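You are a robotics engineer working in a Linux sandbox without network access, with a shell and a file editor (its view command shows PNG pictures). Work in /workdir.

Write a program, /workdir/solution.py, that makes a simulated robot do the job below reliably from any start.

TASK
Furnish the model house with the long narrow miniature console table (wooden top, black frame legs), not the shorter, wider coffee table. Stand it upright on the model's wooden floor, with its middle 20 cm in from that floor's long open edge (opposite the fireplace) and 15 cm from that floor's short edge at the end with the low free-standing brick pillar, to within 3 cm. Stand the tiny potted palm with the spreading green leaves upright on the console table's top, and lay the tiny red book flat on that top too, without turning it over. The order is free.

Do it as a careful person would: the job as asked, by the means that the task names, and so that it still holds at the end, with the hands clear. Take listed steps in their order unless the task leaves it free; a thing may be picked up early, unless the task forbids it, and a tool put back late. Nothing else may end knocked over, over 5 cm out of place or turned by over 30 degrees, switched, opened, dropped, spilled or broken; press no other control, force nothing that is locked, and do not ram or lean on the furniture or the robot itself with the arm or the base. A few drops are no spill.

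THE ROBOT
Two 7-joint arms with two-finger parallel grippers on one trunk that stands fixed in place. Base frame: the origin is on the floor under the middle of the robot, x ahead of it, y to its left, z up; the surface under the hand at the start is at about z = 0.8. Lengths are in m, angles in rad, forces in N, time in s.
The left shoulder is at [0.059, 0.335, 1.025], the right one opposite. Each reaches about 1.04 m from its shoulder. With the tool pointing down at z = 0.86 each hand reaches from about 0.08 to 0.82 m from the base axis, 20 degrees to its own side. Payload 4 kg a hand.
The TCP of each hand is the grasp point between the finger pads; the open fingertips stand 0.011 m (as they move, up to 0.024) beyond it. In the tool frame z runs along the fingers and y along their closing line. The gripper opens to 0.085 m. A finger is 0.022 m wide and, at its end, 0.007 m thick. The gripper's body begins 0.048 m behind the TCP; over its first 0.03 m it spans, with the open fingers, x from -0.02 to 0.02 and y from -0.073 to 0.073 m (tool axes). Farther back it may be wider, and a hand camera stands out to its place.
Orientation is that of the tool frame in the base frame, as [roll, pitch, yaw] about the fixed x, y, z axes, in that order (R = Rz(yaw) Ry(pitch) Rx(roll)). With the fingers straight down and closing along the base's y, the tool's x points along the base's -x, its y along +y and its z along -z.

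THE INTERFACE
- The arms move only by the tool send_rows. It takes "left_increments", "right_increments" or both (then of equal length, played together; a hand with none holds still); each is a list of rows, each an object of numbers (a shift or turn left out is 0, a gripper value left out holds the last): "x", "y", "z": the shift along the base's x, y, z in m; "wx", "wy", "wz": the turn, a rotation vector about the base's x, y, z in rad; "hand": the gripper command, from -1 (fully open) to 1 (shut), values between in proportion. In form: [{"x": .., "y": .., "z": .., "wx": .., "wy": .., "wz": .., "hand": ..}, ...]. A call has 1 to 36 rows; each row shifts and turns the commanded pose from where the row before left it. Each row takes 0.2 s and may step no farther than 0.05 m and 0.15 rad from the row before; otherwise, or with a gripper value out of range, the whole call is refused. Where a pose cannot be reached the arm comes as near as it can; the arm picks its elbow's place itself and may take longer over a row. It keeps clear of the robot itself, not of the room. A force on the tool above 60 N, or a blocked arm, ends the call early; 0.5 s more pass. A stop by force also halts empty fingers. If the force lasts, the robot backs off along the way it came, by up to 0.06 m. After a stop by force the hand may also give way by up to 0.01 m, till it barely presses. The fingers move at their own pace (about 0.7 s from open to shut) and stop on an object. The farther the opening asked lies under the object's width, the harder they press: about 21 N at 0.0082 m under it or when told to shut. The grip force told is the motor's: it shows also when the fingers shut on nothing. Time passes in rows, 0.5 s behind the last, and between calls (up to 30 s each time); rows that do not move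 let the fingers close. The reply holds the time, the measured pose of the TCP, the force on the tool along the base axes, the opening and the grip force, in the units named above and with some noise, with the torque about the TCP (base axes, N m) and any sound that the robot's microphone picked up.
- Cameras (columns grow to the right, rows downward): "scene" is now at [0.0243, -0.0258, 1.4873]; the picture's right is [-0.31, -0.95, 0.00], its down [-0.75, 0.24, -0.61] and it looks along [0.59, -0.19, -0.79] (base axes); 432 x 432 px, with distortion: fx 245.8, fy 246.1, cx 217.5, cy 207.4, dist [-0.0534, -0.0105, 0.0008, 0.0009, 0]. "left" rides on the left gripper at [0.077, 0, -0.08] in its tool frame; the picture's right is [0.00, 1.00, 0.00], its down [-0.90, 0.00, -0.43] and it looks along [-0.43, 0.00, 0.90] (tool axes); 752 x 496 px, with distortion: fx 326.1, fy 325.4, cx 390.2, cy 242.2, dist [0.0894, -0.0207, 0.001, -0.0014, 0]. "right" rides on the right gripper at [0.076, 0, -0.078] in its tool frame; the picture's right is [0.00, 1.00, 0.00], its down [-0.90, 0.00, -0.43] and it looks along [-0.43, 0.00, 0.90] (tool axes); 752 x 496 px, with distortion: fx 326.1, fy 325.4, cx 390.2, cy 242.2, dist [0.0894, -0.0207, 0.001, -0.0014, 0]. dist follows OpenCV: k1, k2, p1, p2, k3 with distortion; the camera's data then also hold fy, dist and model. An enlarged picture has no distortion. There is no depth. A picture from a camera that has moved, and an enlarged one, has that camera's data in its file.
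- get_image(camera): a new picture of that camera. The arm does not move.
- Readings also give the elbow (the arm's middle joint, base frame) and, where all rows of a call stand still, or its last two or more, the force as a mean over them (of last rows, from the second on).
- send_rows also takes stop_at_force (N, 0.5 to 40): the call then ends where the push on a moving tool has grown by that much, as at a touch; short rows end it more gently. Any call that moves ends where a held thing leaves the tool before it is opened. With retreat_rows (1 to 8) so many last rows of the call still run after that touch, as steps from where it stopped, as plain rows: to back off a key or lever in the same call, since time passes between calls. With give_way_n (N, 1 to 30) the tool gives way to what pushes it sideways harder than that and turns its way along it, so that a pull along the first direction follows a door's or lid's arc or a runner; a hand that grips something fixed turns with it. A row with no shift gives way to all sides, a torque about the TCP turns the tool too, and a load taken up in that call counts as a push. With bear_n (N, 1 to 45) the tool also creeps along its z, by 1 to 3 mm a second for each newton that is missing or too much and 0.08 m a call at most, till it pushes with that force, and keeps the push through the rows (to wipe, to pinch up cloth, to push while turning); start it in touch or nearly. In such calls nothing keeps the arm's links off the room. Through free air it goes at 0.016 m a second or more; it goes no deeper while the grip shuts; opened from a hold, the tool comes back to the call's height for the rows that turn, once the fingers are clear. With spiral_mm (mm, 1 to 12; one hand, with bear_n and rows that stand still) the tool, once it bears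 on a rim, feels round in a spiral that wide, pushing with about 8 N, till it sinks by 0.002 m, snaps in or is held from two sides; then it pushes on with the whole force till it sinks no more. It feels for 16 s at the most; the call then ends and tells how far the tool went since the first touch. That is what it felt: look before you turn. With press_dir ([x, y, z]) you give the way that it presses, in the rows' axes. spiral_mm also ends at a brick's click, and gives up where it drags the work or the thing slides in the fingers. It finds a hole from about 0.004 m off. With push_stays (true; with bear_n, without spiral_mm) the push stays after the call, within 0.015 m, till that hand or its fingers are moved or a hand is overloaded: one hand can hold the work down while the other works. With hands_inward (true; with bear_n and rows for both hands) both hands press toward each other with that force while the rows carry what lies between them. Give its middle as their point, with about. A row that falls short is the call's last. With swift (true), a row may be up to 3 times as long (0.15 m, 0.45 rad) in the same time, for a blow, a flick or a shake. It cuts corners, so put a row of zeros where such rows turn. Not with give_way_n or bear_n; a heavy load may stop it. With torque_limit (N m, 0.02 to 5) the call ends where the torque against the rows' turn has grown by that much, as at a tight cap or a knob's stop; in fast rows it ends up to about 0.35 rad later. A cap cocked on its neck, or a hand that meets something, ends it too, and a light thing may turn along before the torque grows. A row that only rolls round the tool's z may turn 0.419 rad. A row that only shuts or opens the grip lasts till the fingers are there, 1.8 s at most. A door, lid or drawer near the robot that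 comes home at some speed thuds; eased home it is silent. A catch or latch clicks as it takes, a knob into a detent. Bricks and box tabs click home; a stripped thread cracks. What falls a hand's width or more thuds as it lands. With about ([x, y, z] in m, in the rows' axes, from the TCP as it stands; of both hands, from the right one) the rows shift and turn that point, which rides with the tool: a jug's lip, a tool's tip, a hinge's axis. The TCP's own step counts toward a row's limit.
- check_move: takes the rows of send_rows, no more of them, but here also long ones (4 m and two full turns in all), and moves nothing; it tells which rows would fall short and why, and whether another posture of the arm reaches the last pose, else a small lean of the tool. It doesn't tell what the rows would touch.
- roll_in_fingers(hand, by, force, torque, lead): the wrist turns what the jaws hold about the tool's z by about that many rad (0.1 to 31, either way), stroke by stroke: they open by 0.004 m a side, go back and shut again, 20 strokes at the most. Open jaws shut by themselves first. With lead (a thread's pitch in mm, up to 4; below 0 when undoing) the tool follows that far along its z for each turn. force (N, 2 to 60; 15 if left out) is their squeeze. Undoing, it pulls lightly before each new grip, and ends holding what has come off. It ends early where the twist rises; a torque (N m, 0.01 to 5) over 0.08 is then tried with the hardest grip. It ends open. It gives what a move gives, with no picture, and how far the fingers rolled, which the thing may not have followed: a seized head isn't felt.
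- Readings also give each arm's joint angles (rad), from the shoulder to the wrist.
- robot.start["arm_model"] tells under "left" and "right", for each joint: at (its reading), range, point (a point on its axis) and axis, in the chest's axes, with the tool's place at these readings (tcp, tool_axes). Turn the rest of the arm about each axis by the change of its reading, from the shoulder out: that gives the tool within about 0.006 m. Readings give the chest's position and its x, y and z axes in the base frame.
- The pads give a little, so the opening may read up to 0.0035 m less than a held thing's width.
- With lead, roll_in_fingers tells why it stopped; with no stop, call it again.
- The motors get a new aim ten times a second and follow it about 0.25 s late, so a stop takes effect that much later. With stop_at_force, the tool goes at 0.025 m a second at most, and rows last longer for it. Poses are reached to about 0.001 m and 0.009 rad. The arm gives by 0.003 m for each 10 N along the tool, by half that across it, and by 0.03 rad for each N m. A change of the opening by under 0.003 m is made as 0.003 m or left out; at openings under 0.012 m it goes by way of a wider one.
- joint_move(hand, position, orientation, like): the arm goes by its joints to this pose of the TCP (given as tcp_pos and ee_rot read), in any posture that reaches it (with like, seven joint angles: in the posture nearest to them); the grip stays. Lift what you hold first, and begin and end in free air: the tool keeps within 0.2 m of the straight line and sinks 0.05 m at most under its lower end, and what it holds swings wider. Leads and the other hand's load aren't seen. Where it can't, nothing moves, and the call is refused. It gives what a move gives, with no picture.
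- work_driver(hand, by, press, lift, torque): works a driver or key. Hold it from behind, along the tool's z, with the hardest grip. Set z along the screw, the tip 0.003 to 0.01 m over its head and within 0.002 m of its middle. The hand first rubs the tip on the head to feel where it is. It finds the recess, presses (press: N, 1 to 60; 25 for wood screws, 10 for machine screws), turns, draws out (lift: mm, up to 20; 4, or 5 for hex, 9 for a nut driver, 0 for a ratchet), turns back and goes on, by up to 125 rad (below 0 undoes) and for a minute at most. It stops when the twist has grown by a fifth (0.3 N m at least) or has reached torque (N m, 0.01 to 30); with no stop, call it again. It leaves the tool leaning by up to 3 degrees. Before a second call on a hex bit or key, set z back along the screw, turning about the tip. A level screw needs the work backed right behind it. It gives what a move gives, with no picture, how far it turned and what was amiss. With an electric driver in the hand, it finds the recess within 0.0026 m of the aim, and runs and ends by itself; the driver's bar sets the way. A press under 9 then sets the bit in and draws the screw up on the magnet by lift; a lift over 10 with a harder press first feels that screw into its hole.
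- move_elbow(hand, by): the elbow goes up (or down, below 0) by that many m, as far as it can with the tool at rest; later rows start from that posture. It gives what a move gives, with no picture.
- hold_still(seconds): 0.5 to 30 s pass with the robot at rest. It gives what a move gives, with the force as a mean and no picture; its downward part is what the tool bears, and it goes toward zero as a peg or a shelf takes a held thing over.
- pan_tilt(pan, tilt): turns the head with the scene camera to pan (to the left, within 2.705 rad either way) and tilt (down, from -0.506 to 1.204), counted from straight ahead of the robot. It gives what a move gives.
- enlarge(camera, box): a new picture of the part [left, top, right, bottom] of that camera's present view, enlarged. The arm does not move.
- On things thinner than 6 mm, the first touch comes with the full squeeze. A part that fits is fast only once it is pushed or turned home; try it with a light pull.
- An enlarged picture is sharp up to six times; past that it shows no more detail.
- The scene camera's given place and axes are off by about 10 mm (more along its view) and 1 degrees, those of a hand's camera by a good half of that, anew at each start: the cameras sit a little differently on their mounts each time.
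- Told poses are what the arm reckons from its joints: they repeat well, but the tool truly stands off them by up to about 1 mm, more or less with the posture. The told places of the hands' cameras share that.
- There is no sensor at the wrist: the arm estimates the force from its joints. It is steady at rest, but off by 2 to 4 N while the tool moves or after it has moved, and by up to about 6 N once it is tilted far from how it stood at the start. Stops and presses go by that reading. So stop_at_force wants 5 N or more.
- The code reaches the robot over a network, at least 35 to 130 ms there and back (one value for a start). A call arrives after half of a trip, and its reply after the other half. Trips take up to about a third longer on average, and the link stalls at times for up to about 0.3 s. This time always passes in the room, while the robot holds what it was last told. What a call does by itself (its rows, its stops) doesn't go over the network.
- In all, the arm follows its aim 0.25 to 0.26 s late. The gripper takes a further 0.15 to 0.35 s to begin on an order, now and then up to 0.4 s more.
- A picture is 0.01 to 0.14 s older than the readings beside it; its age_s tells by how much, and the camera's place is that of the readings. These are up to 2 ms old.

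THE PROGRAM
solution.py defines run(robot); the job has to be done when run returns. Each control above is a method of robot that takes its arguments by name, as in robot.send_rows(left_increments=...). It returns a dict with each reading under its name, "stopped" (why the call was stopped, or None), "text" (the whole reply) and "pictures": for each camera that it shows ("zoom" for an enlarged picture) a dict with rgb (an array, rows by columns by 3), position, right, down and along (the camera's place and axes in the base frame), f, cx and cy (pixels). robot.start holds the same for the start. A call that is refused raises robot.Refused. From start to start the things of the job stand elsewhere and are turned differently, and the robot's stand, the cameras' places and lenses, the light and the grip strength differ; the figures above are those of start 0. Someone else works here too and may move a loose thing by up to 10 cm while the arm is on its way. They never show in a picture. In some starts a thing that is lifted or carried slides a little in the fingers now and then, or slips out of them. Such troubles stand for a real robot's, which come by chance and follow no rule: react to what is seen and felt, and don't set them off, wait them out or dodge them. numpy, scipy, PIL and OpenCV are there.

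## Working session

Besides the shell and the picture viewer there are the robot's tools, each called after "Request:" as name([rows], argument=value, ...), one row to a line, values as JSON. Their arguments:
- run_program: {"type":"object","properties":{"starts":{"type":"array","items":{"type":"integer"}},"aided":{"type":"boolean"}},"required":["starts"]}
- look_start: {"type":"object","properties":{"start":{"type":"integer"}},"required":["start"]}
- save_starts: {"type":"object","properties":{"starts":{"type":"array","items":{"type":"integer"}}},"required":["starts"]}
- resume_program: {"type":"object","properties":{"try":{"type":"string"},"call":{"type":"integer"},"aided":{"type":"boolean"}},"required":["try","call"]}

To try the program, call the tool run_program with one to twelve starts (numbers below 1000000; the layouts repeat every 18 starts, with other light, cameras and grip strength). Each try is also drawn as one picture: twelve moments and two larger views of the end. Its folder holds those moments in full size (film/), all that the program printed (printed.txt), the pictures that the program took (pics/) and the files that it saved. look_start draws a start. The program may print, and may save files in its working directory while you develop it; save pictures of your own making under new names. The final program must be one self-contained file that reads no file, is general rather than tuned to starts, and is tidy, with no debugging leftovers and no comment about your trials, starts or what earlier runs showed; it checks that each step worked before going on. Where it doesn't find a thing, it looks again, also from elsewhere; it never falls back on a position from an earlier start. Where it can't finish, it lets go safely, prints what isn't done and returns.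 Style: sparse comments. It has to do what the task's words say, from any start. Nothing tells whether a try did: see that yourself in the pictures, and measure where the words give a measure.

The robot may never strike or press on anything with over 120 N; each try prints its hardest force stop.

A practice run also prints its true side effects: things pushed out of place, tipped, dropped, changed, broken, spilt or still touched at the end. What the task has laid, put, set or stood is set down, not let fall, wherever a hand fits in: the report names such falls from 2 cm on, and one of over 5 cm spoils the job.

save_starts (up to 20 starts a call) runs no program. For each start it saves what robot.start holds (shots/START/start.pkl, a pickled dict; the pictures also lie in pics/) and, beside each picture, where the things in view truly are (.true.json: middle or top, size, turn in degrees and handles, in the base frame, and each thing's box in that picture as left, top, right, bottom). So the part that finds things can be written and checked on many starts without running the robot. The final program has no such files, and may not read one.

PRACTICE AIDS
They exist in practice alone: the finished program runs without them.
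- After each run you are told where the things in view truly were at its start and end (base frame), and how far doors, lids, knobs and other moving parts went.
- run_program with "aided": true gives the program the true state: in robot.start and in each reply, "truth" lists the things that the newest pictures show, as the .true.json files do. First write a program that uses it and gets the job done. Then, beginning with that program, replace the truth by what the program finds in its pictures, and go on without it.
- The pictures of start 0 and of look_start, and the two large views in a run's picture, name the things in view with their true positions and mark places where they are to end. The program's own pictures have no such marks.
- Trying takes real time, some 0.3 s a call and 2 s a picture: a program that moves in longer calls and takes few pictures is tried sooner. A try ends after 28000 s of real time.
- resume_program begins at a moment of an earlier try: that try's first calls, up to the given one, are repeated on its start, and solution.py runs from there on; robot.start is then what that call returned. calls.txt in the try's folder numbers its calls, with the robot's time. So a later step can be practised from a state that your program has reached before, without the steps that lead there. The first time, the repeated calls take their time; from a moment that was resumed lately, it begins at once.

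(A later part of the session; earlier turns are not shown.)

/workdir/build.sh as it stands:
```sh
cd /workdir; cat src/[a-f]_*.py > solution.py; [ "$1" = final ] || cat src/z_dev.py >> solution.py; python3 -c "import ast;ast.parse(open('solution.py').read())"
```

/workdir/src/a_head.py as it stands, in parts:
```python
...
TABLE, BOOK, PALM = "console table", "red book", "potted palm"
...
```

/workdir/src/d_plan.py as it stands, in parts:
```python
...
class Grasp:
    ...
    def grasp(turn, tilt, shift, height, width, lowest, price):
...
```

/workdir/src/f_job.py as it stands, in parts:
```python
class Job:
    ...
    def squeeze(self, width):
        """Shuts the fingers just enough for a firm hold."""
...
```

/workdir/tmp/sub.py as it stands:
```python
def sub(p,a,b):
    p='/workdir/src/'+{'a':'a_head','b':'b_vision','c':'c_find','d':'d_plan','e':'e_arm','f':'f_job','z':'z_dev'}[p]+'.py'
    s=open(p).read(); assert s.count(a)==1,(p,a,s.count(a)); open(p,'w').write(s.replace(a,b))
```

```bash
cd /workdir/runs && for k in "red book" "potted palm" "console table"; do echo "$k"; grep -h "picked $k" 026*/dev.txt 018*/dev.txt | awk '{print $(NF-6)"/"$(NF-5)}' | tr '\n' ' '; echo; done; grep -c "left the tool" 026*/dev.txt 018*/dev.txt | tr '\n' ' '
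```

```text
red book
0.0116/19.6 0.0117/16.4 0.0116/17.3 0.0115/18.2 0.0115/6.6 0.0115/7.7 0.0115/7.0 0.0118/15.3 0.0116/17.4 0.016/17.0 0.0161/19.4 0.0159/18.3 0.0115/16.4 0.016/16.7 0.0116/15.9 0.0159/19.8 0.0116/19.3 0.0116/18.5 0.0118/17.5 
potted palm
0.0196/18.6 0.0191/20.5 0.016/18.4 0.0195/18.3 0.02/21.3 0.0199/22.0 0.0196/21.3 0.0203/21.3 0.0203/21.4 0.0203/21.0 0.0201/17.4 0.016/16.8 0.02/18.3 0.0165/18.9 0.0164/17.1 0.0205/18.6 0.02/17.3 0.02/17.8 0.016/17.3 
console table
0.0237/18.1 0.0238/20.6 0.0237/20.2 0.0237/16.9 0.0237/19.1 0.0237/19.3 0.0237/20.3 0.0024/16.6 0.0241/21.3 0.0239/18.6 0.0236/19.7 0.0236/18.3 0.024/20.5 0.024/20.8 0.0235/20.5 0.0024/36.1 0.0024/21.7 0.0024/21.3 0.0024/20.6 0.0024/21.1 0.0024/20.2 0.0236/18.2 0.024/18.7 0.0235/19.9 0.0235/20.8 0.0235/24.5 0.024/19.4 0.0235/18.6 0.0236/20.6 0.0241/18.7 0.0236/18.0 
026_start115/dev.txt:0 026_start116/dev.txt:0 026_start117/dev.txt:0 026_start118/dev.txt:1 026_start119/dev.txt:0 026_start120/dev.txt:3 026_start121/dev.txt:0 026_start122/dev.txt:4 026_start123/dev.txt:3 026_start124/dev.txt:0 018_start107/dev.txt:0 018_start108/dev.txt:0 018_start109/dev.txt:2 018_start110/dev.txt:0 018_start111/dev.txt:2 018_start112/dev.txt:0 018_start113/dev.txt:0 018_start114/dev.txt:0 
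```

```bash
cd /workdir/tmp && cat > e1.py <<'EOF'
from sub import sub
sub('f','if not self.squeeze(grasp.width):','if not self.squeeze(grasp.width - 0.003 * (name == BOOK)):')
EOF
python3 e1.py; cd .. && sh build.sh && awk 'length>120{print FILENAME": "FNR": "length}' src/[a-f]*.py; df -h /workdir | tail -1
```

```text
src/c_find.py: 359: 121
src/d_plan.py: 164: 123
src/d_plan.py: 166: 121
src/f_job.py: 202: 121
src/f_job.py: 217: 123
src/f_job.py: 236: 126
/dev/vda        252G   14G   69G  17% /
```

Request:
run_program(starts=[120,122,125,126,127,128,129,130,131,132], aided=true)

```text
start 120: the program ran to its end; ended at 1161 s after 733 calls; force stops 0; side effects: palm tipped; picture: runs/027_start120/film.png
truly, at the start (base frame, m): miniature console table middle [0.557, 0.085, 0.818], turned 92.0 degrees; model right room floor top [0.435, -0.05, 0.812], turned 90.0 degrees; miniature potted palm middle [0.706, 0.18, 0.811], turned -168.0 degrees; miniature console top top [0.557, 0.085, 0.837], turned 92.0 degrees; miniature book middle [0.394, 0.253, 0.802], turned -104.0 degrees; miniature floor lamp middle [0.495, 0.25, 0.841], turned 90.0 degrees; miniature armchair middle [0.42, 0.195, 0.818], turned 170.0 degrees; miniature coffee table middle [0.54, 0.165, 0.81], turned 87.0 degrees; miniature vase middle [0.565, 0.22, 0.808], turned 90.0 degrees; miniature fruit bowl middle [0.565, 0.255, 0.804], turned 90.0 degrees; miniature grey sofa middle [0.456, -0.205, 0.832], turned 94.0 degrees; soft dusting brush middle [0.525, 0.346, 0.805], turned 179.0 degrees; floor veneer strip middle [0.38, 0.275, 0.801], turned -180.0 degrees; floor veneer strip middle [0.38, 0.307, 0.801], turned -178.0 degrees; miniature armchair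 middle [0.425, 0.115, 0.818], turned -175.0 degrees; miniature book middle [0.614, 0.237, 0.802], turned 100.0 degrees
truly, at the end (base frame, m): miniature console table middle [0.45, -0.097, 0.831], turned 90.0 degrees; model right room floor top [0.435, -0.05, 0.812], turned 90.0 degrees; miniature potted palm middle [0.469, -0.003, 0.819], turned 93.0 degrees; miniature console top top [0.45, -0.097, 0.849], turned 90.0 degrees; miniature book middle [0.414, -0.096, 0.851], turned -90.0 degrees; miniature armchair middle [0.425, 0.115, 0.818], turned -175.0 degrees; miniature coffee table middle [0.54, 0.165, 0.81], turned 87.0 degrees; miniature grey sofa middle [0.456, -0.205, 0.832], turned 94.0 degrees; miniature armchair middle [0.42, 0.195, 0.818], turned 170.0 degrees; miniature rug middle [0.276, 0.138, 0.801], its own corners [[0.346, 0.083, 0.801], [0.347, 0.182, 0.801], [0.208, 0.19, 0.801], [0.207, 0.092, 0.801]], 100% lying open; miniature floor lamp middle [0.495, 0.25, 0.841], turned 90.0 degrees; miniature cushion middle [0.668, 0.092, 0.804], turned 102.0 degrees; miniature vase middle [0.565, 0.22, 0.808], turned 90.0 degrees; model house middle [0.45, -0.31, 1.006], turned 90.0 degrees; floor veneer strip middle [0.382, 0.275, 0.801], turned -180.0 degrees; miniature fruit bowl middle [0.565, 0.255, 0.804], turned 90.0 degrees
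truly, parts that move: miniature lamp switch slides from 0 (shut) to 4 (open) mm: 0 at the start, 0 to 0 on the way, 0 at the end; keep box lid turns from 0 (shut) to 105 (open) degrees: -0 at the start, -0 to -0 on the way, -0 at the end
Setback: the fingers missed the red book
Setback: the fingers missed the potted palm
Setback: the fingers missed the potted palm
Setback: the fingers missed the potted palm
Setback: the fingers missed the potted palm
Setback: no room to take the potted palm
Setback: the fingers missed the potted palm
Setback: the fingers missed the potted palm
Setback: the fingers missed the potted palm
Setback: the fingers missed the potted palm
Setback: the fingers missed the potted palm
Setback: the fingers missed the potted palm
Setback: the fingers missed the potted palm
Setback: the fingers missed the potted palm
Setback: the fingers missed the potted palm
Setback: the fingers missed the potted palm
Setback: the fingers missed the potted palm
Setback: the fingers missed the potted palm
Setback: the fingers missed the potted palm
Not done: potted palm

start 122: the program ran to its end; ended at 592 s after 354 calls; force stops 0; side effects: none; picture: runs/027_start122/film.png
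truly, at the start (base frame, m): miniature console table middle [0.595, -0.02, 0.818], turned 92.0 degrees; model right room floor top [0.485, -0.15, 0.812], turned 90.0 degrees; miniature potted palm middle [0.699, 0.128, 0.811], turned 124.0 degrees; miniature console top top [0.595, -0.02, 0.837], turned 92.0 degrees; miniature book middle [0.557, 0.019, 0.802], turned -38.0 degrees; miniature grey sofa middle [0.506, -0.305, 0.832], turned 94.0 degrees; keep box lid middle [0.294, 0.2, 0.858], turned to -0.0 degrees (shut 0.0, open 105.0); miniature log middle [0.363, -0.32, 0.844], turned 90.0 degrees; model house middle [0.5, -0.41, 1.006], turned 90.0 degrees; miniature log middle [0.361, -0.328, 0.847], turned 90.0 degrees; miniature log middle [0.36, -0.315, 0.834], turned 90.0 degrees; miniature log middle [0.36, -0.335, 0.844], turned 90.0 degrees; miniature log middle [0.363, -0.327, 0.834], turned 90.0 degrees; miniature log middle [0.363, -0.334, 0.835], turned 90.0 degrees; floor veneer strip middle [0.43, 0.175, 0.801], turned -180.0 degrees; floor veneer strip middle [0.43, 0.207, 0.801], turned -178.0 degrees
truly, at the end (base frame, m): miniature console table middle [0.499, -0.199, 0.831], turned 90.0 degrees; model right room floor top [0.485, -0.15, 0.812], turned 90.0 degrees; miniature potted palm middle [0.503, -0.201, 0.86], turned -77.0 degrees; miniature console top top [0.499, -0.199, 0.849], turned 90.0 degrees; miniature book middle [0.463, -0.198, 0.851], turned -90.0 degrees; miniature armchair middle [0.475, 0.015, 0.818], turned -175.0 degrees; miniature rug middle [0.326, 0.038, 0.801], its own corners [[0.396, -0.017, 0.801], [0.397, 0.082, 0.801], [0.258, 0.09, 0.801], [0.257, -0.008, 0.801]], 100% lying open; miniature armchair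 middle [0.47, 0.095, 0.818], turned 170.0 degrees; miniature grey sofa middle [0.506, -0.305, 0.832], turned 94.0 degrees; miniature coffee table middle [0.59, 0.065, 0.81], turned 87.0 degrees; miniature floor lamp middle [0.545, 0.15, 0.841], turned 90.0 degrees; model house middle [0.5, -0.41, 1.006], turned 90.0 degrees; floor veneer strip middle [0.43, 0.175, 0.801], turned -180.0 degrees; keep box lid middle [0.294, 0.2, 0.858], turned to -0.0 degrees (shut 0.0, open 105.0); miniature vase middle [0.615, 0.12, 0.808], turned 90.0 degrees; floor veneer strip middle [0.43, 0.207, 0.801], turned -178.0 degrees
truly, parts that move: keep box lid turns from 0 (shut) to 105 (open) degrees: -0 at the start, -0 to -0 on the way, -0 at the end; miniature lamp switch slides from 0 (shut) to 4 (open) mm: 0 at the start, 0 to 0 on the way, 0 at the end; curing box door turns from 0 (shut) to 115 (open) degrees: 0 at the start, 0 to 0 on the way, 0 at the end
Setback: the potted palm is no longer where it was seen
Setback: the fingers missed the potted palm
Setback: the potted palm slipped out
Setback: the potted palm slipped out
Done.

start 125: the program ran to its end; ended at 238 s after 141 calls; force stops 0; side effects: none; picture: runs/027_start125/film.png
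truly, at the start (base frame, m): miniature console table middle [0.625, -0.02, 0.818], turned 92.0 degrees; model right room floor top [0.485, -0.15, 0.812], turned 90.0 degrees; miniature potted palm middle [0.54, 0.013, 0.811], turned 180.0 degrees; miniature console top top [0.625, -0.02, 0.837], turned 92.0 degrees; miniature book middle [0.645, 0.146, 0.802], turned -13.0 degrees; miniature grey sofa middle [0.507, -0.305, 0.832], turned 94.0 degrees; model house middle [0.5, -0.41, 1.006], turned 90.0 degrees; miniature armchair middle [0.475, 0.015, 0.818], turned -175.0 degrees; keep box lid middle [0.294, 0.2, 0.858], turned to -0.0 degrees (shut 0.0, open 105.0); miniature armchair middle [0.47, 0.095, 0.818], turned 170.0 degrees; miniature floor lamp middle [0.545, 0.15, 0.841], turned 90.0 degrees; floor veneer strip middle [0.43, 0.175, 0.801], turned -180.0 degrees; floor veneer strip middle [0.43, 0.207, 0.801], turned -178.0 degrees; miniature lamp switch middle [0.557, 0.148, 0.803], slid to 0.0 (shut 0.0, open 0.004); miniature coffee table middle [0.59, 0.065, 0.81], turned 87.0 degrees; wooden keep box middle [0.29, 0.2, 0.827], turned 90.0 degrees
truly, at the end (base frame, m): miniature console table middle [0.498, -0.2, 0.831], turned 89.0 degrees; model right room floor top [0.485, -0.15, 0.812], turned 90.0 degrees; miniature potted palm middle [0.503, -0.2, 0.86], turned -163.0 degrees; miniature console top top [0.498, -0.2, 0.849], turned 89.0 degrees; miniature book middle [0.463, -0.199, 0.851], turned -91.0 degrees; miniature armchair middle [0.475, 0.015, 0.818], turned -175.0 degrees; miniature armchair middle [0.47, 0.095, 0.818], turned 170.0 degrees; miniature coffee table middle [0.59, 0.065, 0.81], turned 87.0 degrees; miniature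 rug middle [0.326, 0.038, 0.801], its own corners [[0.396, -0.016, 0.801], [0.396, 0.082, 0.801], [0.258, 0.09, 0.801], [0.257, -0.008, 0.801]], 100% lying open; miniature grey sofa middle [0.507, -0.305, 0.832], turned 94.0 degrees; miniature floor lamp middle [0.545, 0.15, 0.841], turned 90.0 degrees; miniature vase middle [0.615, 0.12, 0.808], turned 90.0 degrees; floor veneer strip middle [0.43, 0.175, 0.801], turned -180.0 degrees; miniature cushion middle [0.718, -0.008, 0.804], turned 102.0 degrees; model house middle [0.5, -0.41, 1.006], turned 90.0 degrees; miniature fruit bowl middle [0.615, 0.155, 0.804], turned 90.0 degrees
truly, parts that move: keep box lid turns from 0 (shut) to 105 (open) degrees: -0 at the start, -0 to -0 on the way, -0 at the end; miniature lamp switch slides from 0 (shut) to 4 (open) mm: 0 at the start, 0 to 0 on the way, 0 at the end; curing box door turns from 0 (shut) to 115 (open) degrees: 0 at the start, 0 to 0 on the way, 0 at the end
Done.

start 126: the program ran to its end; ended at 401 s after 226 calls; force stops 0; side effects: none; picture: runs/027_start126/film.png
truly, at the start (base frame, m): miniature console table middle [0.61, 0.0, 0.818], turned 92.0 degrees; model right room floor top [0.485, -0.15, 0.812], turned 90.0 degrees; miniature potted palm middle [0.549, 0.114, 0.811], turned -29.0 degrees; miniature console top top [0.61, 0.0, 0.837], turned 92.0 degrees; miniature book middle [0.461, 0.152, 0.802], turned -50.0 degrees; miniature grey sofa middle [0.507, -0.305, 0.832], turned 94.0 degrees; model house middle [0.5, -0.41, 1.006], turned 90.0 degrees; miniature log middle [0.363, -0.32, 0.844], turned 90.0 degrees; miniature log middle [0.362, -0.328, 0.847], turned 90.0 degrees; miniature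 log middle [0.361, -0.335, 0.844], turned 90.0 degrees; miniature log middle [0.361, -0.315, 0.834], turned 90.0 degrees; miniature log middle [0.363, -0.334, 0.835], turned 90.0 degrees; miniature log middle [0.362, -0.34, 0.834], turned 90.0 degrees; keep box lid middle [0.294, 0.2, 0.858], turned to -0.0 degrees (shut 0.0, open 105.0); miniature armchair middle [0.47, 0.095, 0.818], turned 170.0 degrees; miniature floor lamp middle [0.545, 0.15, 0.841], turned 90.0 degrees
truly, at the end (base frame, m): miniature console table middle [0.497, -0.198, 0.831], turned 91.0 degrees; model right room floor top [0.485, -0.15, 0.812], turned 90.0 degrees; miniature potted palm middle [0.503, -0.197, 0.86], turned -154.0 degrees; miniature console top top [0.497, -0.198, 0.849], turned 91.0 degrees; miniature book middle [0.462, -0.197, 0.851], turned -90.0 degrees; miniature armchair middle [0.475, 0.015, 0.818], turned -175.0 degrees; miniature armchair middle [0.47, 0.095, 0.818], turned 170.0 degrees; miniature coffee table middle [0.59, 0.065, 0.81], turned 87.0 degrees; miniature rug middle [0.326, 0.038, 0.801], its own corners [[0.396, -0.016, 0.801], [0.396, 0.082, 0.801], [0.258, 0.09, 0.801], [0.257, -0.008, 0.801]], 100% lying open; miniature grey sofa middle [0.507, -0.305, 0.832], turned 94.0 degrees; miniature floor lamp middle [0.545, 0.15, 0.841], turned 90.0 degrees; miniature vase middle [0.615, 0.12, 0.808], turned 90.0 degrees; floor veneer strip middle [0.427, 0.172, 0.801], turned 180.0 degrees; model house middle [0.5, -0.41, 1.006], turned 90.0 degrees; miniature cushion middle [0.718, -0.008, 0.804], turned 102.0 degrees; miniature fruit bowl middle [0.615, 0.155, 0.804], turned 90.0 degrees
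truly, parts that move: keep box lid turns from 0 (shut) to 105 (open) degrees: -0 at the start, -0 to -0 on the way, -0 at the end; miniature lamp switch slides from 0 (shut) to 4 (open) mm: 0 at the start, 0 to 0 on the way, 0 at the end; curing box door turns from 0 (shut) to 115 (open) degrees: 0 at the start, 0 to 0 on the way, 0 at the end
Setback: the fingers missed the red book
Setback: the fingers missed the red book
Setback: the fingers missed the red book
Done.

start 127: the program ran to its end; ended at 235 s after 141 calls; force stops 0; side effects: none; picture: runs/027_start127/film.png
truly, at the start (base frame, m): miniature console table middle [0.625, 0.047, 0.818], turned 92.0 degrees; model right room floor top [0.485, -0.1, 0.812], turned 90.0 degrees; miniature potted palm middle [0.651, 0.094, 0.811], turned -167.0 degrees; miniature console top top [0.625, 0.047, 0.837], turned 92.0 degrees; miniature book middle [0.529, 0.161, 0.802], turned -22.0 degrees; miniature grey sofa middle [0.506, -0.255, 0.832], turned 94.0 degrees; model house middle [0.5, -0.36, 1.006], turned 90.0 degrees; miniature log middle [0.363, -0.27, 0.844], turned 90.0 degrees; miniature log middle [0.361, -0.278, 0.847], turned 90.0 degrees; miniature log middle [0.36, -0.285, 0.844], turned 90.0 degrees; miniature log middle [0.363, -0.284, 0.835], turned 90.0 degrees; miniature log middle [0.36, -0.265, 0.834], turned 90.0 degrees; miniature log middle [0.363, -0.277, 0.834], turned 90.0 degrees; miniature log middle [0.361, -0.29, 0.834], turned 90.0 degrees; keep box lid middle [0.294, 0.25, 0.858], turned to -0.0 degrees (shut 0.0, open 105.0); floor veneer strip middle [0.43, 0.225, 0.801], turned -180.0 degrees
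truly, at the end (base frame, m): miniature console table middle [0.5, -0.147, 0.831], turned 90.0 degrees; model right room floor top [0.485, -0.1, 0.812], turned 90.0 degrees; miniature potted palm middle [0.505, -0.148, 0.86], turned -174.0 degrees; miniature console top top [0.5, -0.147, 0.849], turned 90.0 degrees; miniature book middle [0.463, -0.148, 0.851], turned 90.0 degrees; miniature armchair middle [0.475, 0.065, 0.818], turned -175.0 degrees; miniature armchair middle [0.47, 0.145, 0.818], turned 170.0 degrees; miniature coffee table middle [0.59, 0.115, 0.81], turned 87.0 degrees; miniature rug middle [0.326, 0.088, 0.801], its own corners [[0.396, 0.033, 0.801], [0.397, 0.132, 0.801], [0.258, 0.14, 0.801], [0.257, 0.042, 0.801]], 100% lying open; miniature grey sofa middle [0.506, -0.255, 0.832], turned 94.0 degrees; miniature floor lamp middle [0.545, 0.2, 0.841], turned 90.0 degrees; miniature vase middle [0.615, 0.17, 0.808], turned 90.0 degrees; floor veneer strip middle [0.43, 0.225, 0.801], turned -180.0 degrees; model house middle [0.5, -0.36, 1.006], turned 90.0 degrees; miniature cushion middle [0.718, 0.042, 0.804], turned 102.0 degrees; miniature fruit bowl middle [0.615, 0.205, 0.804], turned 90.0 degrees
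truly, parts that move: keep box lid turns from 0 (shut) to 105 (open) degrees: -0 at the start, -0 to -0 on the way, -0 at the end; miniature lamp switch slides from 0 (shut) to 4 (open) mm: 0 at the start, 0 to 0 on the way, 0 at the end
Done.

start 128: the program ran to its end; ended at 457 s after 267 calls; force stops 0; side effects: none; picture: runs/027_start128/film.png
truly, at the start (base frame, m): miniature console table middle [0.557, 0.082, 0.818], turned 92.0 degrees; model right room floor top [0.435, -0.05, 0.812], turned 90.0 degrees; miniature potted palm middle [0.517, 0.291, 0.811], turned 74.0 degrees; miniature console top top [0.557, 0.082, 0.837], turned 92.0 degrees; miniature book middle [0.473, 0.162, 0.802], turned -39.0 degrees; miniature floor lamp middle [0.495, 0.25, 0.841], turned 90.0 degrees; miniature box tree middle [0.303, -0.213, 0.928], turned 90.0 degrees; miniature armchair middle [0.42, 0.195, 0.818], turned 170.0 degrees; soft dusting brush middle [0.525, 0.346, 0.805], turned 179.0 degrees; miniature fruit bowl middle [0.565, 0.255, 0.804], turned 90.0 degrees; floor veneer strip middle [0.38, 0.275, 0.801], turned -180.0 degrees; miniature coffee table middle [0.54, 0.165, 0.81], turned 87.0 degrees; miniature vase middle [0.565, 0.22, 0.808], turned 90.0 degrees; floor veneer strip middle [0.38, 0.307, 0.801], turned -178.0 degrees; resin armchair print middle [0.415, 0.411, 0.822], turned -180.0 degrees; miniature armchair middle [0.425, 0.115, 0.818], turned -175.0 degrees
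truly, at the end (base frame, m): miniature console table middle [0.45, -0.1, 0.831], turned 90.0 degrees; model right room floor top [0.435, -0.05, 0.812], turned 90.0 degrees; miniature potted palm middle [0.454, -0.1, 0.86], turned -94.0 degrees; miniature console top top [0.45, -0.1, 0.849], turned 90.0 degrees; miniature book middle [0.425, -0.099, 0.851], turned 90.0 degrees; miniature armchair middle [0.425, 0.115, 0.818], turned -175.0 degrees; miniature rug middle [0.276, 0.138, 0.801], its own corners [[0.346, 0.083, 0.801], [0.347, 0.182, 0.801], [0.208, 0.19, 0.801], [0.207, 0.092, 0.801]], 100% lying open; miniature armchair middle [0.42, 0.195, 0.818], turned 170.0 degrees; miniature grey sofa middle [0.456, -0.205, 0.832], turned 94.0 degrees; miniature coffee table middle [0.54, 0.165, 0.81], turned 87.0 degrees; miniature floor lamp middle [0.495, 0.25, 0.841], turned 90.0 degrees; model house middle [0.45, -0.31, 1.006], turned 90.0 degrees; floor veneer strip middle [0.38, 0.275, 0.801], turned -180.0 degrees; keep box lid middle [0.244, 0.3, 0.858], turned to -0.0 degrees (shut 0.0, open 105.0); miniature vase middle [0.565, 0.22, 0.808], turned 90.0 degrees; floor veneer strip middle [0.38, 0.307, 0.801], turned -178.0 degrees
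truly, parts that move: miniature lamp switch slides from 0 (shut) to 4 (open) mm: 0 at the start, 0 to 0 on the way, 0 at the end; keep box lid turns from 0 (shut) to 105 (open) degrees: -0 at the start, -0 to -0 on the way, -0 at the end
Setback: the potted palm slipped out
Done.

start 129: the program ran to its end; ended at 474 s after 289 calls; force stops 0; side effects: none; picture: runs/027_start129/film.png
truly, at the start (base frame, m): miniature console table middle [0.61, 0.029, 0.818], turned 92.0 degrees; model right room floor top [0.485, -0.1, 0.812], turned 90.0 degrees; miniature potted palm middle [0.424, 0.078, 0.811], turned -79.0 degrees; miniature console top top [0.61, 0.029, 0.837], turned 92.0 degrees; miniature book middle [0.598, 0.068, 0.802], turned -146.0 degrees; miniature box tree middle [0.353, -0.263, 0.928], turned 90.0 degrees; keep box lid middle [0.294, 0.25, 0.858], turned to -0.0 degrees (shut 0.0, open 105.0); miniature armchair middle [0.47, 0.145, 0.818], turned 170.0 degrees; floor veneer strip middle [0.43, 0.225, 0.801], turned -180.0 degrees; miniature floor lamp middle [0.545, 0.2, 0.841], turned 90.0 degrees; floor veneer strip middle [0.43, 0.257, 0.801], turned -178.0 degrees; model house middle [0.5, -0.36, 1.006], turned 90.0 degrees; wooden keep box middle [0.29, 0.25, 0.827], turned 90.0 degrees; miniature grey sofa middle [0.507, -0.255, 0.832], turned 94.0 degrees; miniature armchair middle [0.475, 0.065, 0.818], turned -175.0 degrees; resin armchair print middle [0.465, 0.361, 0.822], turned -180.0 degrees
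truly, at the end (base frame, m): miniature console table middle [0.503, -0.15, 0.831], turned 90.0 degrees; model right room floor top [0.485, -0.1, 0.812], turned 90.0 degrees; miniature potted palm middle [0.507, -0.151, 0.86], turned -66.0 degrees; miniature console top top [0.503, -0.15, 0.849], turned 90.0 degrees; miniature book middle [0.468, -0.15, 0.851], turned -90.0 degrees; miniature armchair middle [0.475, 0.065, 0.818], turned -175.0 degrees; miniature armchair middle [0.47, 0.145, 0.818], turned 170.0 degrees; miniature rug middle [0.326, 0.088, 0.801], its own corners [[0.396, 0.034, 0.801], [0.396, 0.132, 0.801], [0.258, 0.14, 0.801], [0.257, 0.042, 0.801]], 100% lying open; miniature coffee table middle [0.59, 0.115, 0.81], turned 87.0 degrees; miniature grey sofa middle [0.507, -0.255, 0.832], turned 94.0 degrees; miniature floor lamp middle [0.545, 0.2, 0.841], turned 90.0 degrees; miniature vase middle [0.615, 0.17, 0.808], turned 90.0 degrees; model house middle [0.5, -0.36, 1.006], turned 90.0 degrees; floor veneer strip middle [0.43, 0.225, 0.801], turned -180.0 degrees; miniature cushion middle [0.718, 0.042, 0.804], turned 102.0 degrees; keep box lid middle [0.294, 0.25, 0.858], turned to -0.0 degrees (shut 0.0, open 105.0)
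truly, parts that move: keep box lid turns from 0 (shut) to 105 (open) degrees: -0 at the start, -0 to -0 on the way, -0 at the end; miniature lamp switch slides from 0 (shut) to 4 (open) mm: 0 at the start, 0 to 0 on the way, 0 at the end
Setback: the console table slipped out
Setback: the red book slipped out
Setback: the red book slipped out
Done.

start 130: the program ran to its end; ended at 292 s after 172 calls; force stops 0; side effects: none; picture: runs/027_start130/film.png
truly, at the start (base frame, m): miniature console table middle [0.56, 0.0, 0.818], turned 92.0 degrees; model right room floor top [0.435, -0.15, 0.812], turned 90.0 degrees; miniature potted palm middle [0.453, 0.194, 0.811], turned -157.0 degrees; miniature console top top [0.56, 0.0, 0.837], turned 92.0 degrees; miniature book middle [0.499, 0.293, 0.802], turned 137.0 degrees; miniature floor lamp middle [0.495, 0.15, 0.841], turned 90.0 degrees; soft dusting brush middle [0.525, 0.246, 0.805], turned 179.0 degrees; miniature armchair middle [0.425, 0.015, 0.818], turned -175.0 degrees; resin armchair print middle [0.415, 0.311, 0.822], turned -180.0 degrees; miniature fruit bowl middle [0.565, 0.155, 0.804], turned 90.0 degrees; miniature grey sofa middle [0.456, -0.305, 0.832], turned 94.0 degrees; floor veneer strip middle [0.38, 0.207, 0.801], turned -178.0 degrees; miniature vase middle [0.565, 0.12, 0.808], turned 90.0 degrees; floor veneer strip middle [0.38, 0.175, 0.801], turned -180.0 degrees; miniature armchair middle [0.42, 0.095, 0.818], turned 170.0 degrees; steel drip tray middle [0.415, 0.346, 0.806], turned 90.0 degrees
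truly, at the end (base frame, m): miniature console table middle [0.45, -0.199, 0.831], turned 0.0 degrees; model right room floor top [0.435, -0.15, 0.812], turned 90.0 degrees; miniature potted palm middle [0.449, -0.204, 0.86], turned -178.0 degrees; miniature console top top [0.45, -0.199, 0.849], turned 0.0 degrees; miniature book middle [0.45, -0.164, 0.851], turned -2.0 degrees; miniature armchair middle [0.425, 0.015, 0.818], turned -175.0 degrees; miniature armchair middle [0.42, 0.095, 0.818], turned 170.0 degrees; miniature rug middle [0.276, 0.038, 0.801], its own corners [[0.346, -0.017, 0.801], [0.347, 0.082, 0.801], [0.208, 0.09, 0.801], [0.207, -0.008, 0.801]], 100% lying open; miniature coffee table middle [0.54, 0.065, 0.81], turned 87.0 degrees; miniature grey sofa middle [0.456, -0.305, 0.832], turned 94.0 degrees; miniature floor lamp middle [0.495, 0.15, 0.841], turned 90.0 degrees; floor veneer strip middle [0.38, 0.175, 0.801], turned 180.0 degrees; model house middle [0.45, -0.41, 1.006], turned 90.0 degrees; miniature vase middle [0.565, 0.12, 0.808], turned 90.0 degrees; keep box lid middle [0.244, 0.2, 0.858], turned to -0.0 degrees (shut 0.0, open 105.0); miniature cushion middle [0.668, -0.008, 0.804], turned 102.0 degrees
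truly, parts that move: miniature lamp switch slides from 0 (shut) to 4 (open) mm: 0 at the start, 0 to 0 on the way, 0 at the end; keep box lid turns from 0 (shut) to 105 (open) degrees: -0 at the start, -0 to -0 on the way, -0 at the end
Setback: the console table is no longer where it was seen
Done.

start 131: the program ran to its end; ended at 487 s after 306 calls; force stops 0; side effects: none; picture: runs/027_start131/film.png
truly, at the start (base frame, m): miniature console table middle [0.579, 0.095, 0.818], turned 92.0 degrees; model right room floor top [0.435, -0.05, 0.812], turned 90.0 degrees; miniature potted palm middle [0.504, 0.302, 0.811], turned 149.0 degrees; miniature console top top [0.579, 0.095, 0.837], turned 92.0 degrees; miniature book middle [0.593, 0.305, 0.802], turned 45.0 degrees; miniature floor lamp middle [0.495, 0.25, 0.841], turned 90.0 degrees; soft dusting brush middle [0.525, 0.346, 0.805], turned 179.0 degrees; resin armchair print middle [0.415, 0.411, 0.822], turned -180.0 degrees; miniature fruit bowl middle [0.565, 0.255, 0.804], turned 90.0 degrees; miniature vase middle [0.565, 0.22, 0.808], turned 90.0 degrees; miniature log middle [0.659, 0.338, 0.807], turned 90.0 degrees; miniature book middle [0.62, 0.264, 0.802], turned 125.0 degrees; plywood floor panel middle [0.535, 0.49, 0.804], turned 91.0 degrees; steel drip tray middle [0.415, 0.446, 0.806], turned 90.0 degrees; miniature log middle [0.662, 0.302, 0.807], turned 90.0 degrees; miniature log middle [0.668, 0.321, 0.807], turned 90.0 degrees
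truly, at the end (base frame, m): miniature console table middle [0.451, -0.1, 0.831], turned 90.0 degrees; model right room floor top [0.435, -0.05, 0.812], turned 90.0 degrees; miniature potted palm middle [0.454, -0.101, 0.86], turned -101.0 degrees; miniature console top top [0.451, -0.1, 0.849], turned 90.0 degrees; miniature book middle [0.431, -0.099, 0.851], turned 90.0 degrees; miniature armchair middle [0.425, 0.115, 0.818], turned -175.0 degrees; miniature armchair middle [0.42, 0.195, 0.818], turned 170.0 degrees; miniature rug middle [0.276, 0.138, 0.801], its own corners [[0.346, 0.083, 0.801], [0.347, 0.182, 0.801], [0.208, 0.19, 0.801], [0.207, 0.092, 0.801]], 100% lying open; miniature coffee table middle [0.54, 0.165, 0.81], turned 87.0 degrees; miniature grey sofa middle [0.456, -0.205, 0.832], turned 94.0 degrees; miniature floor lamp middle [0.495, 0.25, 0.841], turned 90.0 degrees; miniature vase middle [0.565, 0.22, 0.808], turned 90.0 degrees; floor veneer strip middle [0.38, 0.275, 0.801], turned -180.0 degrees; model house middle [0.45, -0.31, 1.006], turned 90.0 degrees; miniature cushion middle [0.668, 0.092, 0.804], turned 102.0 degrees; keep box lid middle [0.244, 0.3, 0.858], turned to -0.0 degrees (shut 0.0, open 105.0)
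truly, parts that move: miniature lamp switch slides from 0 (shut) to 4 (open) mm: 0 at the start, 0 to 0 on the way, 0 at the end; keep box lid turns from 0 (shut) to 105 (open) degrees: -0 at the start, -0 to -0 on the way, -0 at the end
Setback: the potted palm is no longer where it was seen
Setback: no room to take the potted palm
Setback: no room to take the potted palm
Done.

start 132: the program ran to its end; ended at 246 s after 142 calls; force stops 0; side effects: none; picture: runs/027_start132/film.png
truly, at the start (base frame, m): miniature console table middle [0.531, 0.056, 0.818], turned 92.0 degrees; model right room floor top [0.435, -0.1, 0.812], turned 90.0 degrees; miniature potted palm middle [0.53, 0.164, 0.811], turned -67.0 degrees; miniature console top top [0.531, 0.056, 0.837], turned 92.0 degrees; miniature book middle [0.447, 0.232, 0.802], turned -103.0 degrees; miniature grey sofa middle [0.456, -0.255, 0.832], turned 94.0 degrees; model house middle [0.45, -0.36, 1.006], turned 90.0 degrees; resin armchair print middle [0.415, 0.361, 0.822], turned -180.0 degrees; miniature floor lamp middle [0.495, 0.2, 0.841], turned 90.0 degrees; soft dusting brush middle [0.525, 0.296, 0.805], turned 179.0 degrees; steel drip tray middle [0.415, 0.396, 0.806], turned 90.0 degrees; floor veneer strip middle [0.38, 0.257, 0.801], turned -178.0 degrees; resin footstool print middle [0.415, 0.436, 0.815], turned -180.0 degrees; keep box lid middle [0.244, 0.25, 0.858], turned to -0.0 degrees (shut 0.0, open 105.0); floor veneer strip middle [0.38, 0.225, 0.801], turned -180.0 degrees; curing box door middle [0.39, 0.596, 0.952], turned to 0.0 degrees (shut 0.0, open 115.0)
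truly, at the end (base frame, m): miniature console table middle [0.45, -0.149, 0.831], turned 90.0 degrees; model right room floor top [0.435, -0.1, 0.812], turned 90.0 degrees; miniature potted palm middle [0.455, -0.148, 0.86], turned 10.0 degrees; miniature console top top [0.45, -0.149, 0.849], turned 90.0 degrees; miniature book middle [0.414, -0.149, 0.851], turned -90.0 degrees; miniature armchair middle [0.425, 0.065, 0.818], turned -175.0 degrees; miniature armchair middle [0.42, 0.145, 0.818], turned 170.0 degrees; miniature coffee table middle [0.54, 0.115, 0.81], turned 87.0 degrees; miniature rug middle [0.276, 0.088, 0.801], its own corners [[0.346, 0.033, 0.801], [0.347, 0.132, 0.801], [0.208, 0.14, 0.801], [0.207, 0.042, 0.801]], 100% lying open; miniature grey sofa middle [0.456, -0.255, 0.832], turned 94.0 degrees; miniature floor lamp middle [0.495, 0.2, 0.841], turned 90.0 degrees; miniature vase middle [0.565, 0.17, 0.808], turned 90.0 degrees; miniature cushion middle [0.668, 0.042, 0.804], turned 102.0 degrees; floor veneer strip middle [0.38, 0.225, 0.801], turned -180.0 degrees; model house middle [0.45, -0.36, 1.006], turned 90.0 degrees; miniature fruit bowl middle [0.565, 0.205, 0.804], turned 90.0 degrees
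truly, parts that move: keep box lid turns from 0 (shut) to 105 (open) degrees: -0 at the start, -0 to -0 on the way, -0 at the end; curing box door turns from 0 (shut) to 115 (open) degrees: 0 at the start, 0 to 0 on the way, 0 at the end; miniature lamp switch slides from 0 (shut) to 4 (open) mm: 0 at the start, 0 to 0 on the way, 0 at the end
Done.
```

```bash
cd /workdir/runs && grep -n "palm" 027_start120/dev.txt | grep -v "undone" | cut -c1-250 | sed -n 3,40p; grep -n "touch" 027_start120/dev.txt | sed -n 5,14p | cut -c1-80
```

```text
38:#147 grasp potted palm [0.7063, 0.1802, 0.8257] [-1.4208, -0.0, 0.0] 0.02 0.03 left 0 rate 13.8
42:#156 picked potted palm [0.7064, 0.1799, 0.8259] [-1.421, -0.0, -0.0016] 0.0203 21.9 ([0.706, 0.18, 0.811], -168.0, 0)
45:#159 carried potted palm [0.4535, -0.0991, 0.8827] [0.0, -0.002, 0.0004] 0.0192 19.7 ([0.453, -0.1, 0.869], -92.0, 14)
48:#172 scan 4 ('table', [0.4485, -0.0984, 0.8114], 0, 0, ([0.45, -0.097, 0.831], 90.0, 0)) (' book', [0.4138, -0.0968, 0.8485], -1, 0, ([0.414, -0.096, 0.851], -90.0, 0)) (' palm!', [0.4621, -0.0534, 0.8125], -104, 0, ([0.462, -0.053, 0.819], -86.0,
50:#180 scan 4 ('table', [0.4471, -0.0988, 0.8113], 1, 0, ([0.45, -0.097, 0.831], 90.0, 0)) (' book', [0.414, -0.0966, 0.8482], 180, 0, ([0.414, -0.096, 0.851], -90.0, 0)) (' palm!', [0.4623, -0.0534, 0.8115], -104, 0, ([0.462, -0.053, 0.819], -86.0,
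51:#180 grasp potted palm [0.4611, -0.0574, 0.8365] [-1.5693, -0.0, 0.0] 0.021 0.031 left 1 rate 14.0
55:#188 SETBACK in take the fingers missed the potted palm
56:#200 scan 4 ('table', [0.4489, -0.0988, 0.8114], 0, 0, ([0.45, -0.097, 0.831], 90.0, 0)) (' book', [0.4141, -0.0967, 0.8485], -180, 0, ([0.414, -0.096, 0.851], -90.0, 0)) (' palm!', [0.4618, -0.0533, 0.8124], -104, 0, ([0.462, -0.053, 0.819], -85.
58:#208 scan 4 ('table', [0.4463, -0.0981, 0.812], 0, 0, ([0.45, -0.097, 0.831], 90.0, 0)) (' book', [0.414, -0.0963, 0.849], 180, 0, ([0.414, -0.096, 0.851], -90.0, 0)) (' palm!', [0.4617, -0.0533, 0.813], -103, 0, ([0.462, -0.053, 0.819], -85.0, 73
59:#208 grasp potted palm [0.4605, -0.0573, 0.838] [-1.5533, -0.0, 0.0] 0.021 0.031 left 1 rate 14.0
63:#216 SETBACK in take the fingers missed the potted palm
64:#228 scan 4 ('table', [0.4485, -0.0985, 0.8114], 0, 0, ([0.45, -0.097, 0.831], 90.0, 0)) (' book', [0.414, -0.0969, 0.8489], 180, 0, ([0.414, -0.096, 0.851], -90.0, 0)) (' palm!', [0.4614, -0.0531, 0.8108], -104, 0, ([0.461, -0.053, 0.819], -86.0,
66:#236 scan 4 ('table', [0.4463, -0.0987, 0.8113], 0, 0, ([0.45, -0.097, 0.831], 90.0, 0)) (' book', [0.414, -0.0966, 0.8482], 180, 0, ([0.414, -0.096, 0.851], -90.0, 0)) (' palm!', [0.4613, -0.0533, 0.812], -105, 0, ([0.461, -0.053, 0.819], -86.0, 
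67:#236 grasp potted palm [0.4599, -0.0573, 0.837] [-1.5826, -0.0, 0.0] 0.021 0.031 left 1 rate 14.0
71:#244 SETBACK in take the fingers missed the potted palm
72:#256 scan 4 ('table', [0.4482, -0.0985, 0.8113], 0, 0, ([0.45, -0.097, 0.831], 90.0, 0)) (' book', [0.4139, -0.0967, 0.8479], -1, 0, ([0.414, -0.096, 0.851], -90.0, 0)) (' palm!', [0.4608, -0.0527, 0.8075], -107, 0, ([0.461, -0.053, 0.819], -87.0,
74:#264 scan 4 ('table', [0.4468, -0.0987, 0.8111], 1, 0, ([0.45, -0.097, 0.831], 90.0, 0)) (' book', [0.414, -0.0964, 0.8484], 180, 0, ([0.414, -0.096, 0.851], -90.0, 0)) (' palm!', [0.4606, -0.0533, 0.8106], -106, 0, ([0.461, -0.053, 0.819], -87.0,
75:#264 grasp potted palm [0.4602, -0.0542, 0.837] [-1.847, 0.15, 0.0] 0.021 0.031 left 1 rate 13.4
79:#272 SETBACK in take the fingers missed the potted palm
80:#284 scan 4 ('table', [0.449, -0.0985, 0.8118], 180, 0, ([0.45, -0.097, 0.831], 90.0, 0)) (' book', [0.414, -0.0967, 0.8488], 180, 0, ([0.414, -0.096, 0.851], -90.0, 0)) (' palm!', [0.4601, -0.0531, 0.8127], -106, 0, ([0.46, -0.053, 0.819], -88.0,
82:#292 scan 4 ('table', [0.4463, -0.0983, 0.8115], 0, 0, ([0.45, -0.097, 0.831], 90.0, 0)) (' book', [0.414, -0.0965, 0.8484], 180, 0, ([0.414, -0.096, 0.851], -90.0, 0)) (' palm!', [0.4602, -0.053, 0.806], -107, 0, ([0.46, -0.053, 0.819], -88.0, 73
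83:#292 SETBACK in take no room to take the potted palm
84:#300 scan 4 ('table', [0.4486, -0.0982, 0.8125], 0, 0, ([0.45, -0.097, 0.831], 90.0, 0)) (' book', [0.4138, -0.0967, 0.8491], 180, 0, ([0.414, -0.096, 0.851], -90.0, 0)) (' palm!', [0.46, -0.0529, 0.8106], -107, 0, ([0.46, -0.053, 0.819], -88.0, 7
86:#308 scan 4 ('table', [0.4455, -0.0987, 0.8116], 0, 0, ([0.45, -0.097, 0.831], 90.0, 0)) (' book', [0.414, -0.0965, 0.8489], 179, 0, ([0.414, -0.096, 0.851], -90.0, 0)) (' palm!', [0.46, -0.0531, 0.8126], -106, 0, ([0.46, -0.053, 0.819], -88.0, 73
87:#308 grasp potted palm [0.4598, -0.054, 0.839] [-1.8527, 0.15, -0.0] 0.021 0.031 left 1 rate 13.8
90:#316 SETBACK in take the fingers missed the potted palm
91:#328 scan 4 ('table', [0.4478, -0.0986, 0.8113], 0, 0, ([0.45, -0.097, 0.831], 90.0, 0)) (' book', [0.4137, -0.0967, 0.848], 0, 0, ([0.414, -0.096, 0.851], -90.0, 0)) (' palm!', [0.4592, -0.0523, 0.8103], -106, 0, ([0.459, -0.052, 0.819], -88.0, 7
93:#336 scan 4 ('table', [0.4467, -0.0985, 0.8115], 1, 0, ([0.45, -0.097, 0.831], 90.0, 0)) (' book', [0.4139, -0.0964, 0.8488], 180, 0, ([0.414, -0.096, 0.851], -90.0, 0)) (' palm!', [0.4591, -0.0526, 0.8113], -107, 0, ([0.459, -0.052, 0.819], -88.0
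94:#336 grasp potted palm [0.4588, -0.0535, 0.8377] [-1.8643, 0.15, 0.0] 0.021 0.031 left 1 rate 13.9
98:#344 SETBACK in take the fingers missed the potted palm
99:#356 scan 4 ('table', [0.4488, -0.0984, 0.812], 0, 0, ([0.45, -0.097, 0.831], 90.0, 0)) (' book', [0.4139, -0.0968, 0.8492], 0, 0, ([0.414, -0.096, 0.851], -90.0, 0)) (' palm!', [0.4583, -0.0524, 0.8133], -107, 0, ([0.458, -0.052, 0.819], -89.0, 7
101:#364 scan 4 ('table', [0.4462, -0.0982, 0.8114], 0, 0, ([0.45, -0.097, 0.831], 90.0, 0)) (' book', [0.4139, -0.0965, 0.849], 180, 0, ([0.414, -0.096, 0.851], -90.0, 0)) (' palm!', [0.4584, -0.0522, 0.8108], -108, 0, ([0.458, -0.052, 0.819], -89.0
102:#364 grasp potted palm [0.4571, -0.0561, 0.8358] [-1.6374, -0.0, 0.0] 0.021 0.031 left 1 rate 13.9
106:#372 SETBACK in take the fingers missed the potted palm
107:#384 scan 4 ('table', [0.4489, -0.0985, 0.8118], 0, 0, ([0.45, -0.097, 0.831], 90.0, 0)) (' book', [0.414, -0.0968, 0.8489], -180, 0, ([0.414, -0.096, 0.851], -90.0, 0)) (' palm!', [0.4585, -0.0519, 0.8104], -107, 0, ([0.458, -0.052, 0.819], -89.
109:#392 scan 4 ('table', [0.4458, -0.0985, 0.8132], 0, 0, ([0.45, -0.097, 0.831], 90.0, 0)) (' book', [0.414, -0.0963, 0.8492], 180, 0, ([0.414, -0.096, 0.851], -90.0, 0)) (' palm!', [0.4583, -0.0522, 0.8128], -108, 0, ([0.458, -0.052, 0.819], -89.0
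110:#392 grasp potted palm [0.4567, -0.0561, 0.8378] [-1.636, -0.0, 0.0] 0.021 0.031 left 1 rate 13.9
114:#400 SETBACK in take the fingers missed the potted palm
41:#152 touch True off 0.2
47:#160 touch True off -1.0
54:#185 touch True off 0.4
62:#213 touch True off -1.1
70:#241 touch True off 0.1
78:#269 touch True off 1.3
89:#313 touch False off -0.7
97:#341 touch True off 0.7
105:#369 touch True off 1.0
113:#397 touch True off -1.0
```

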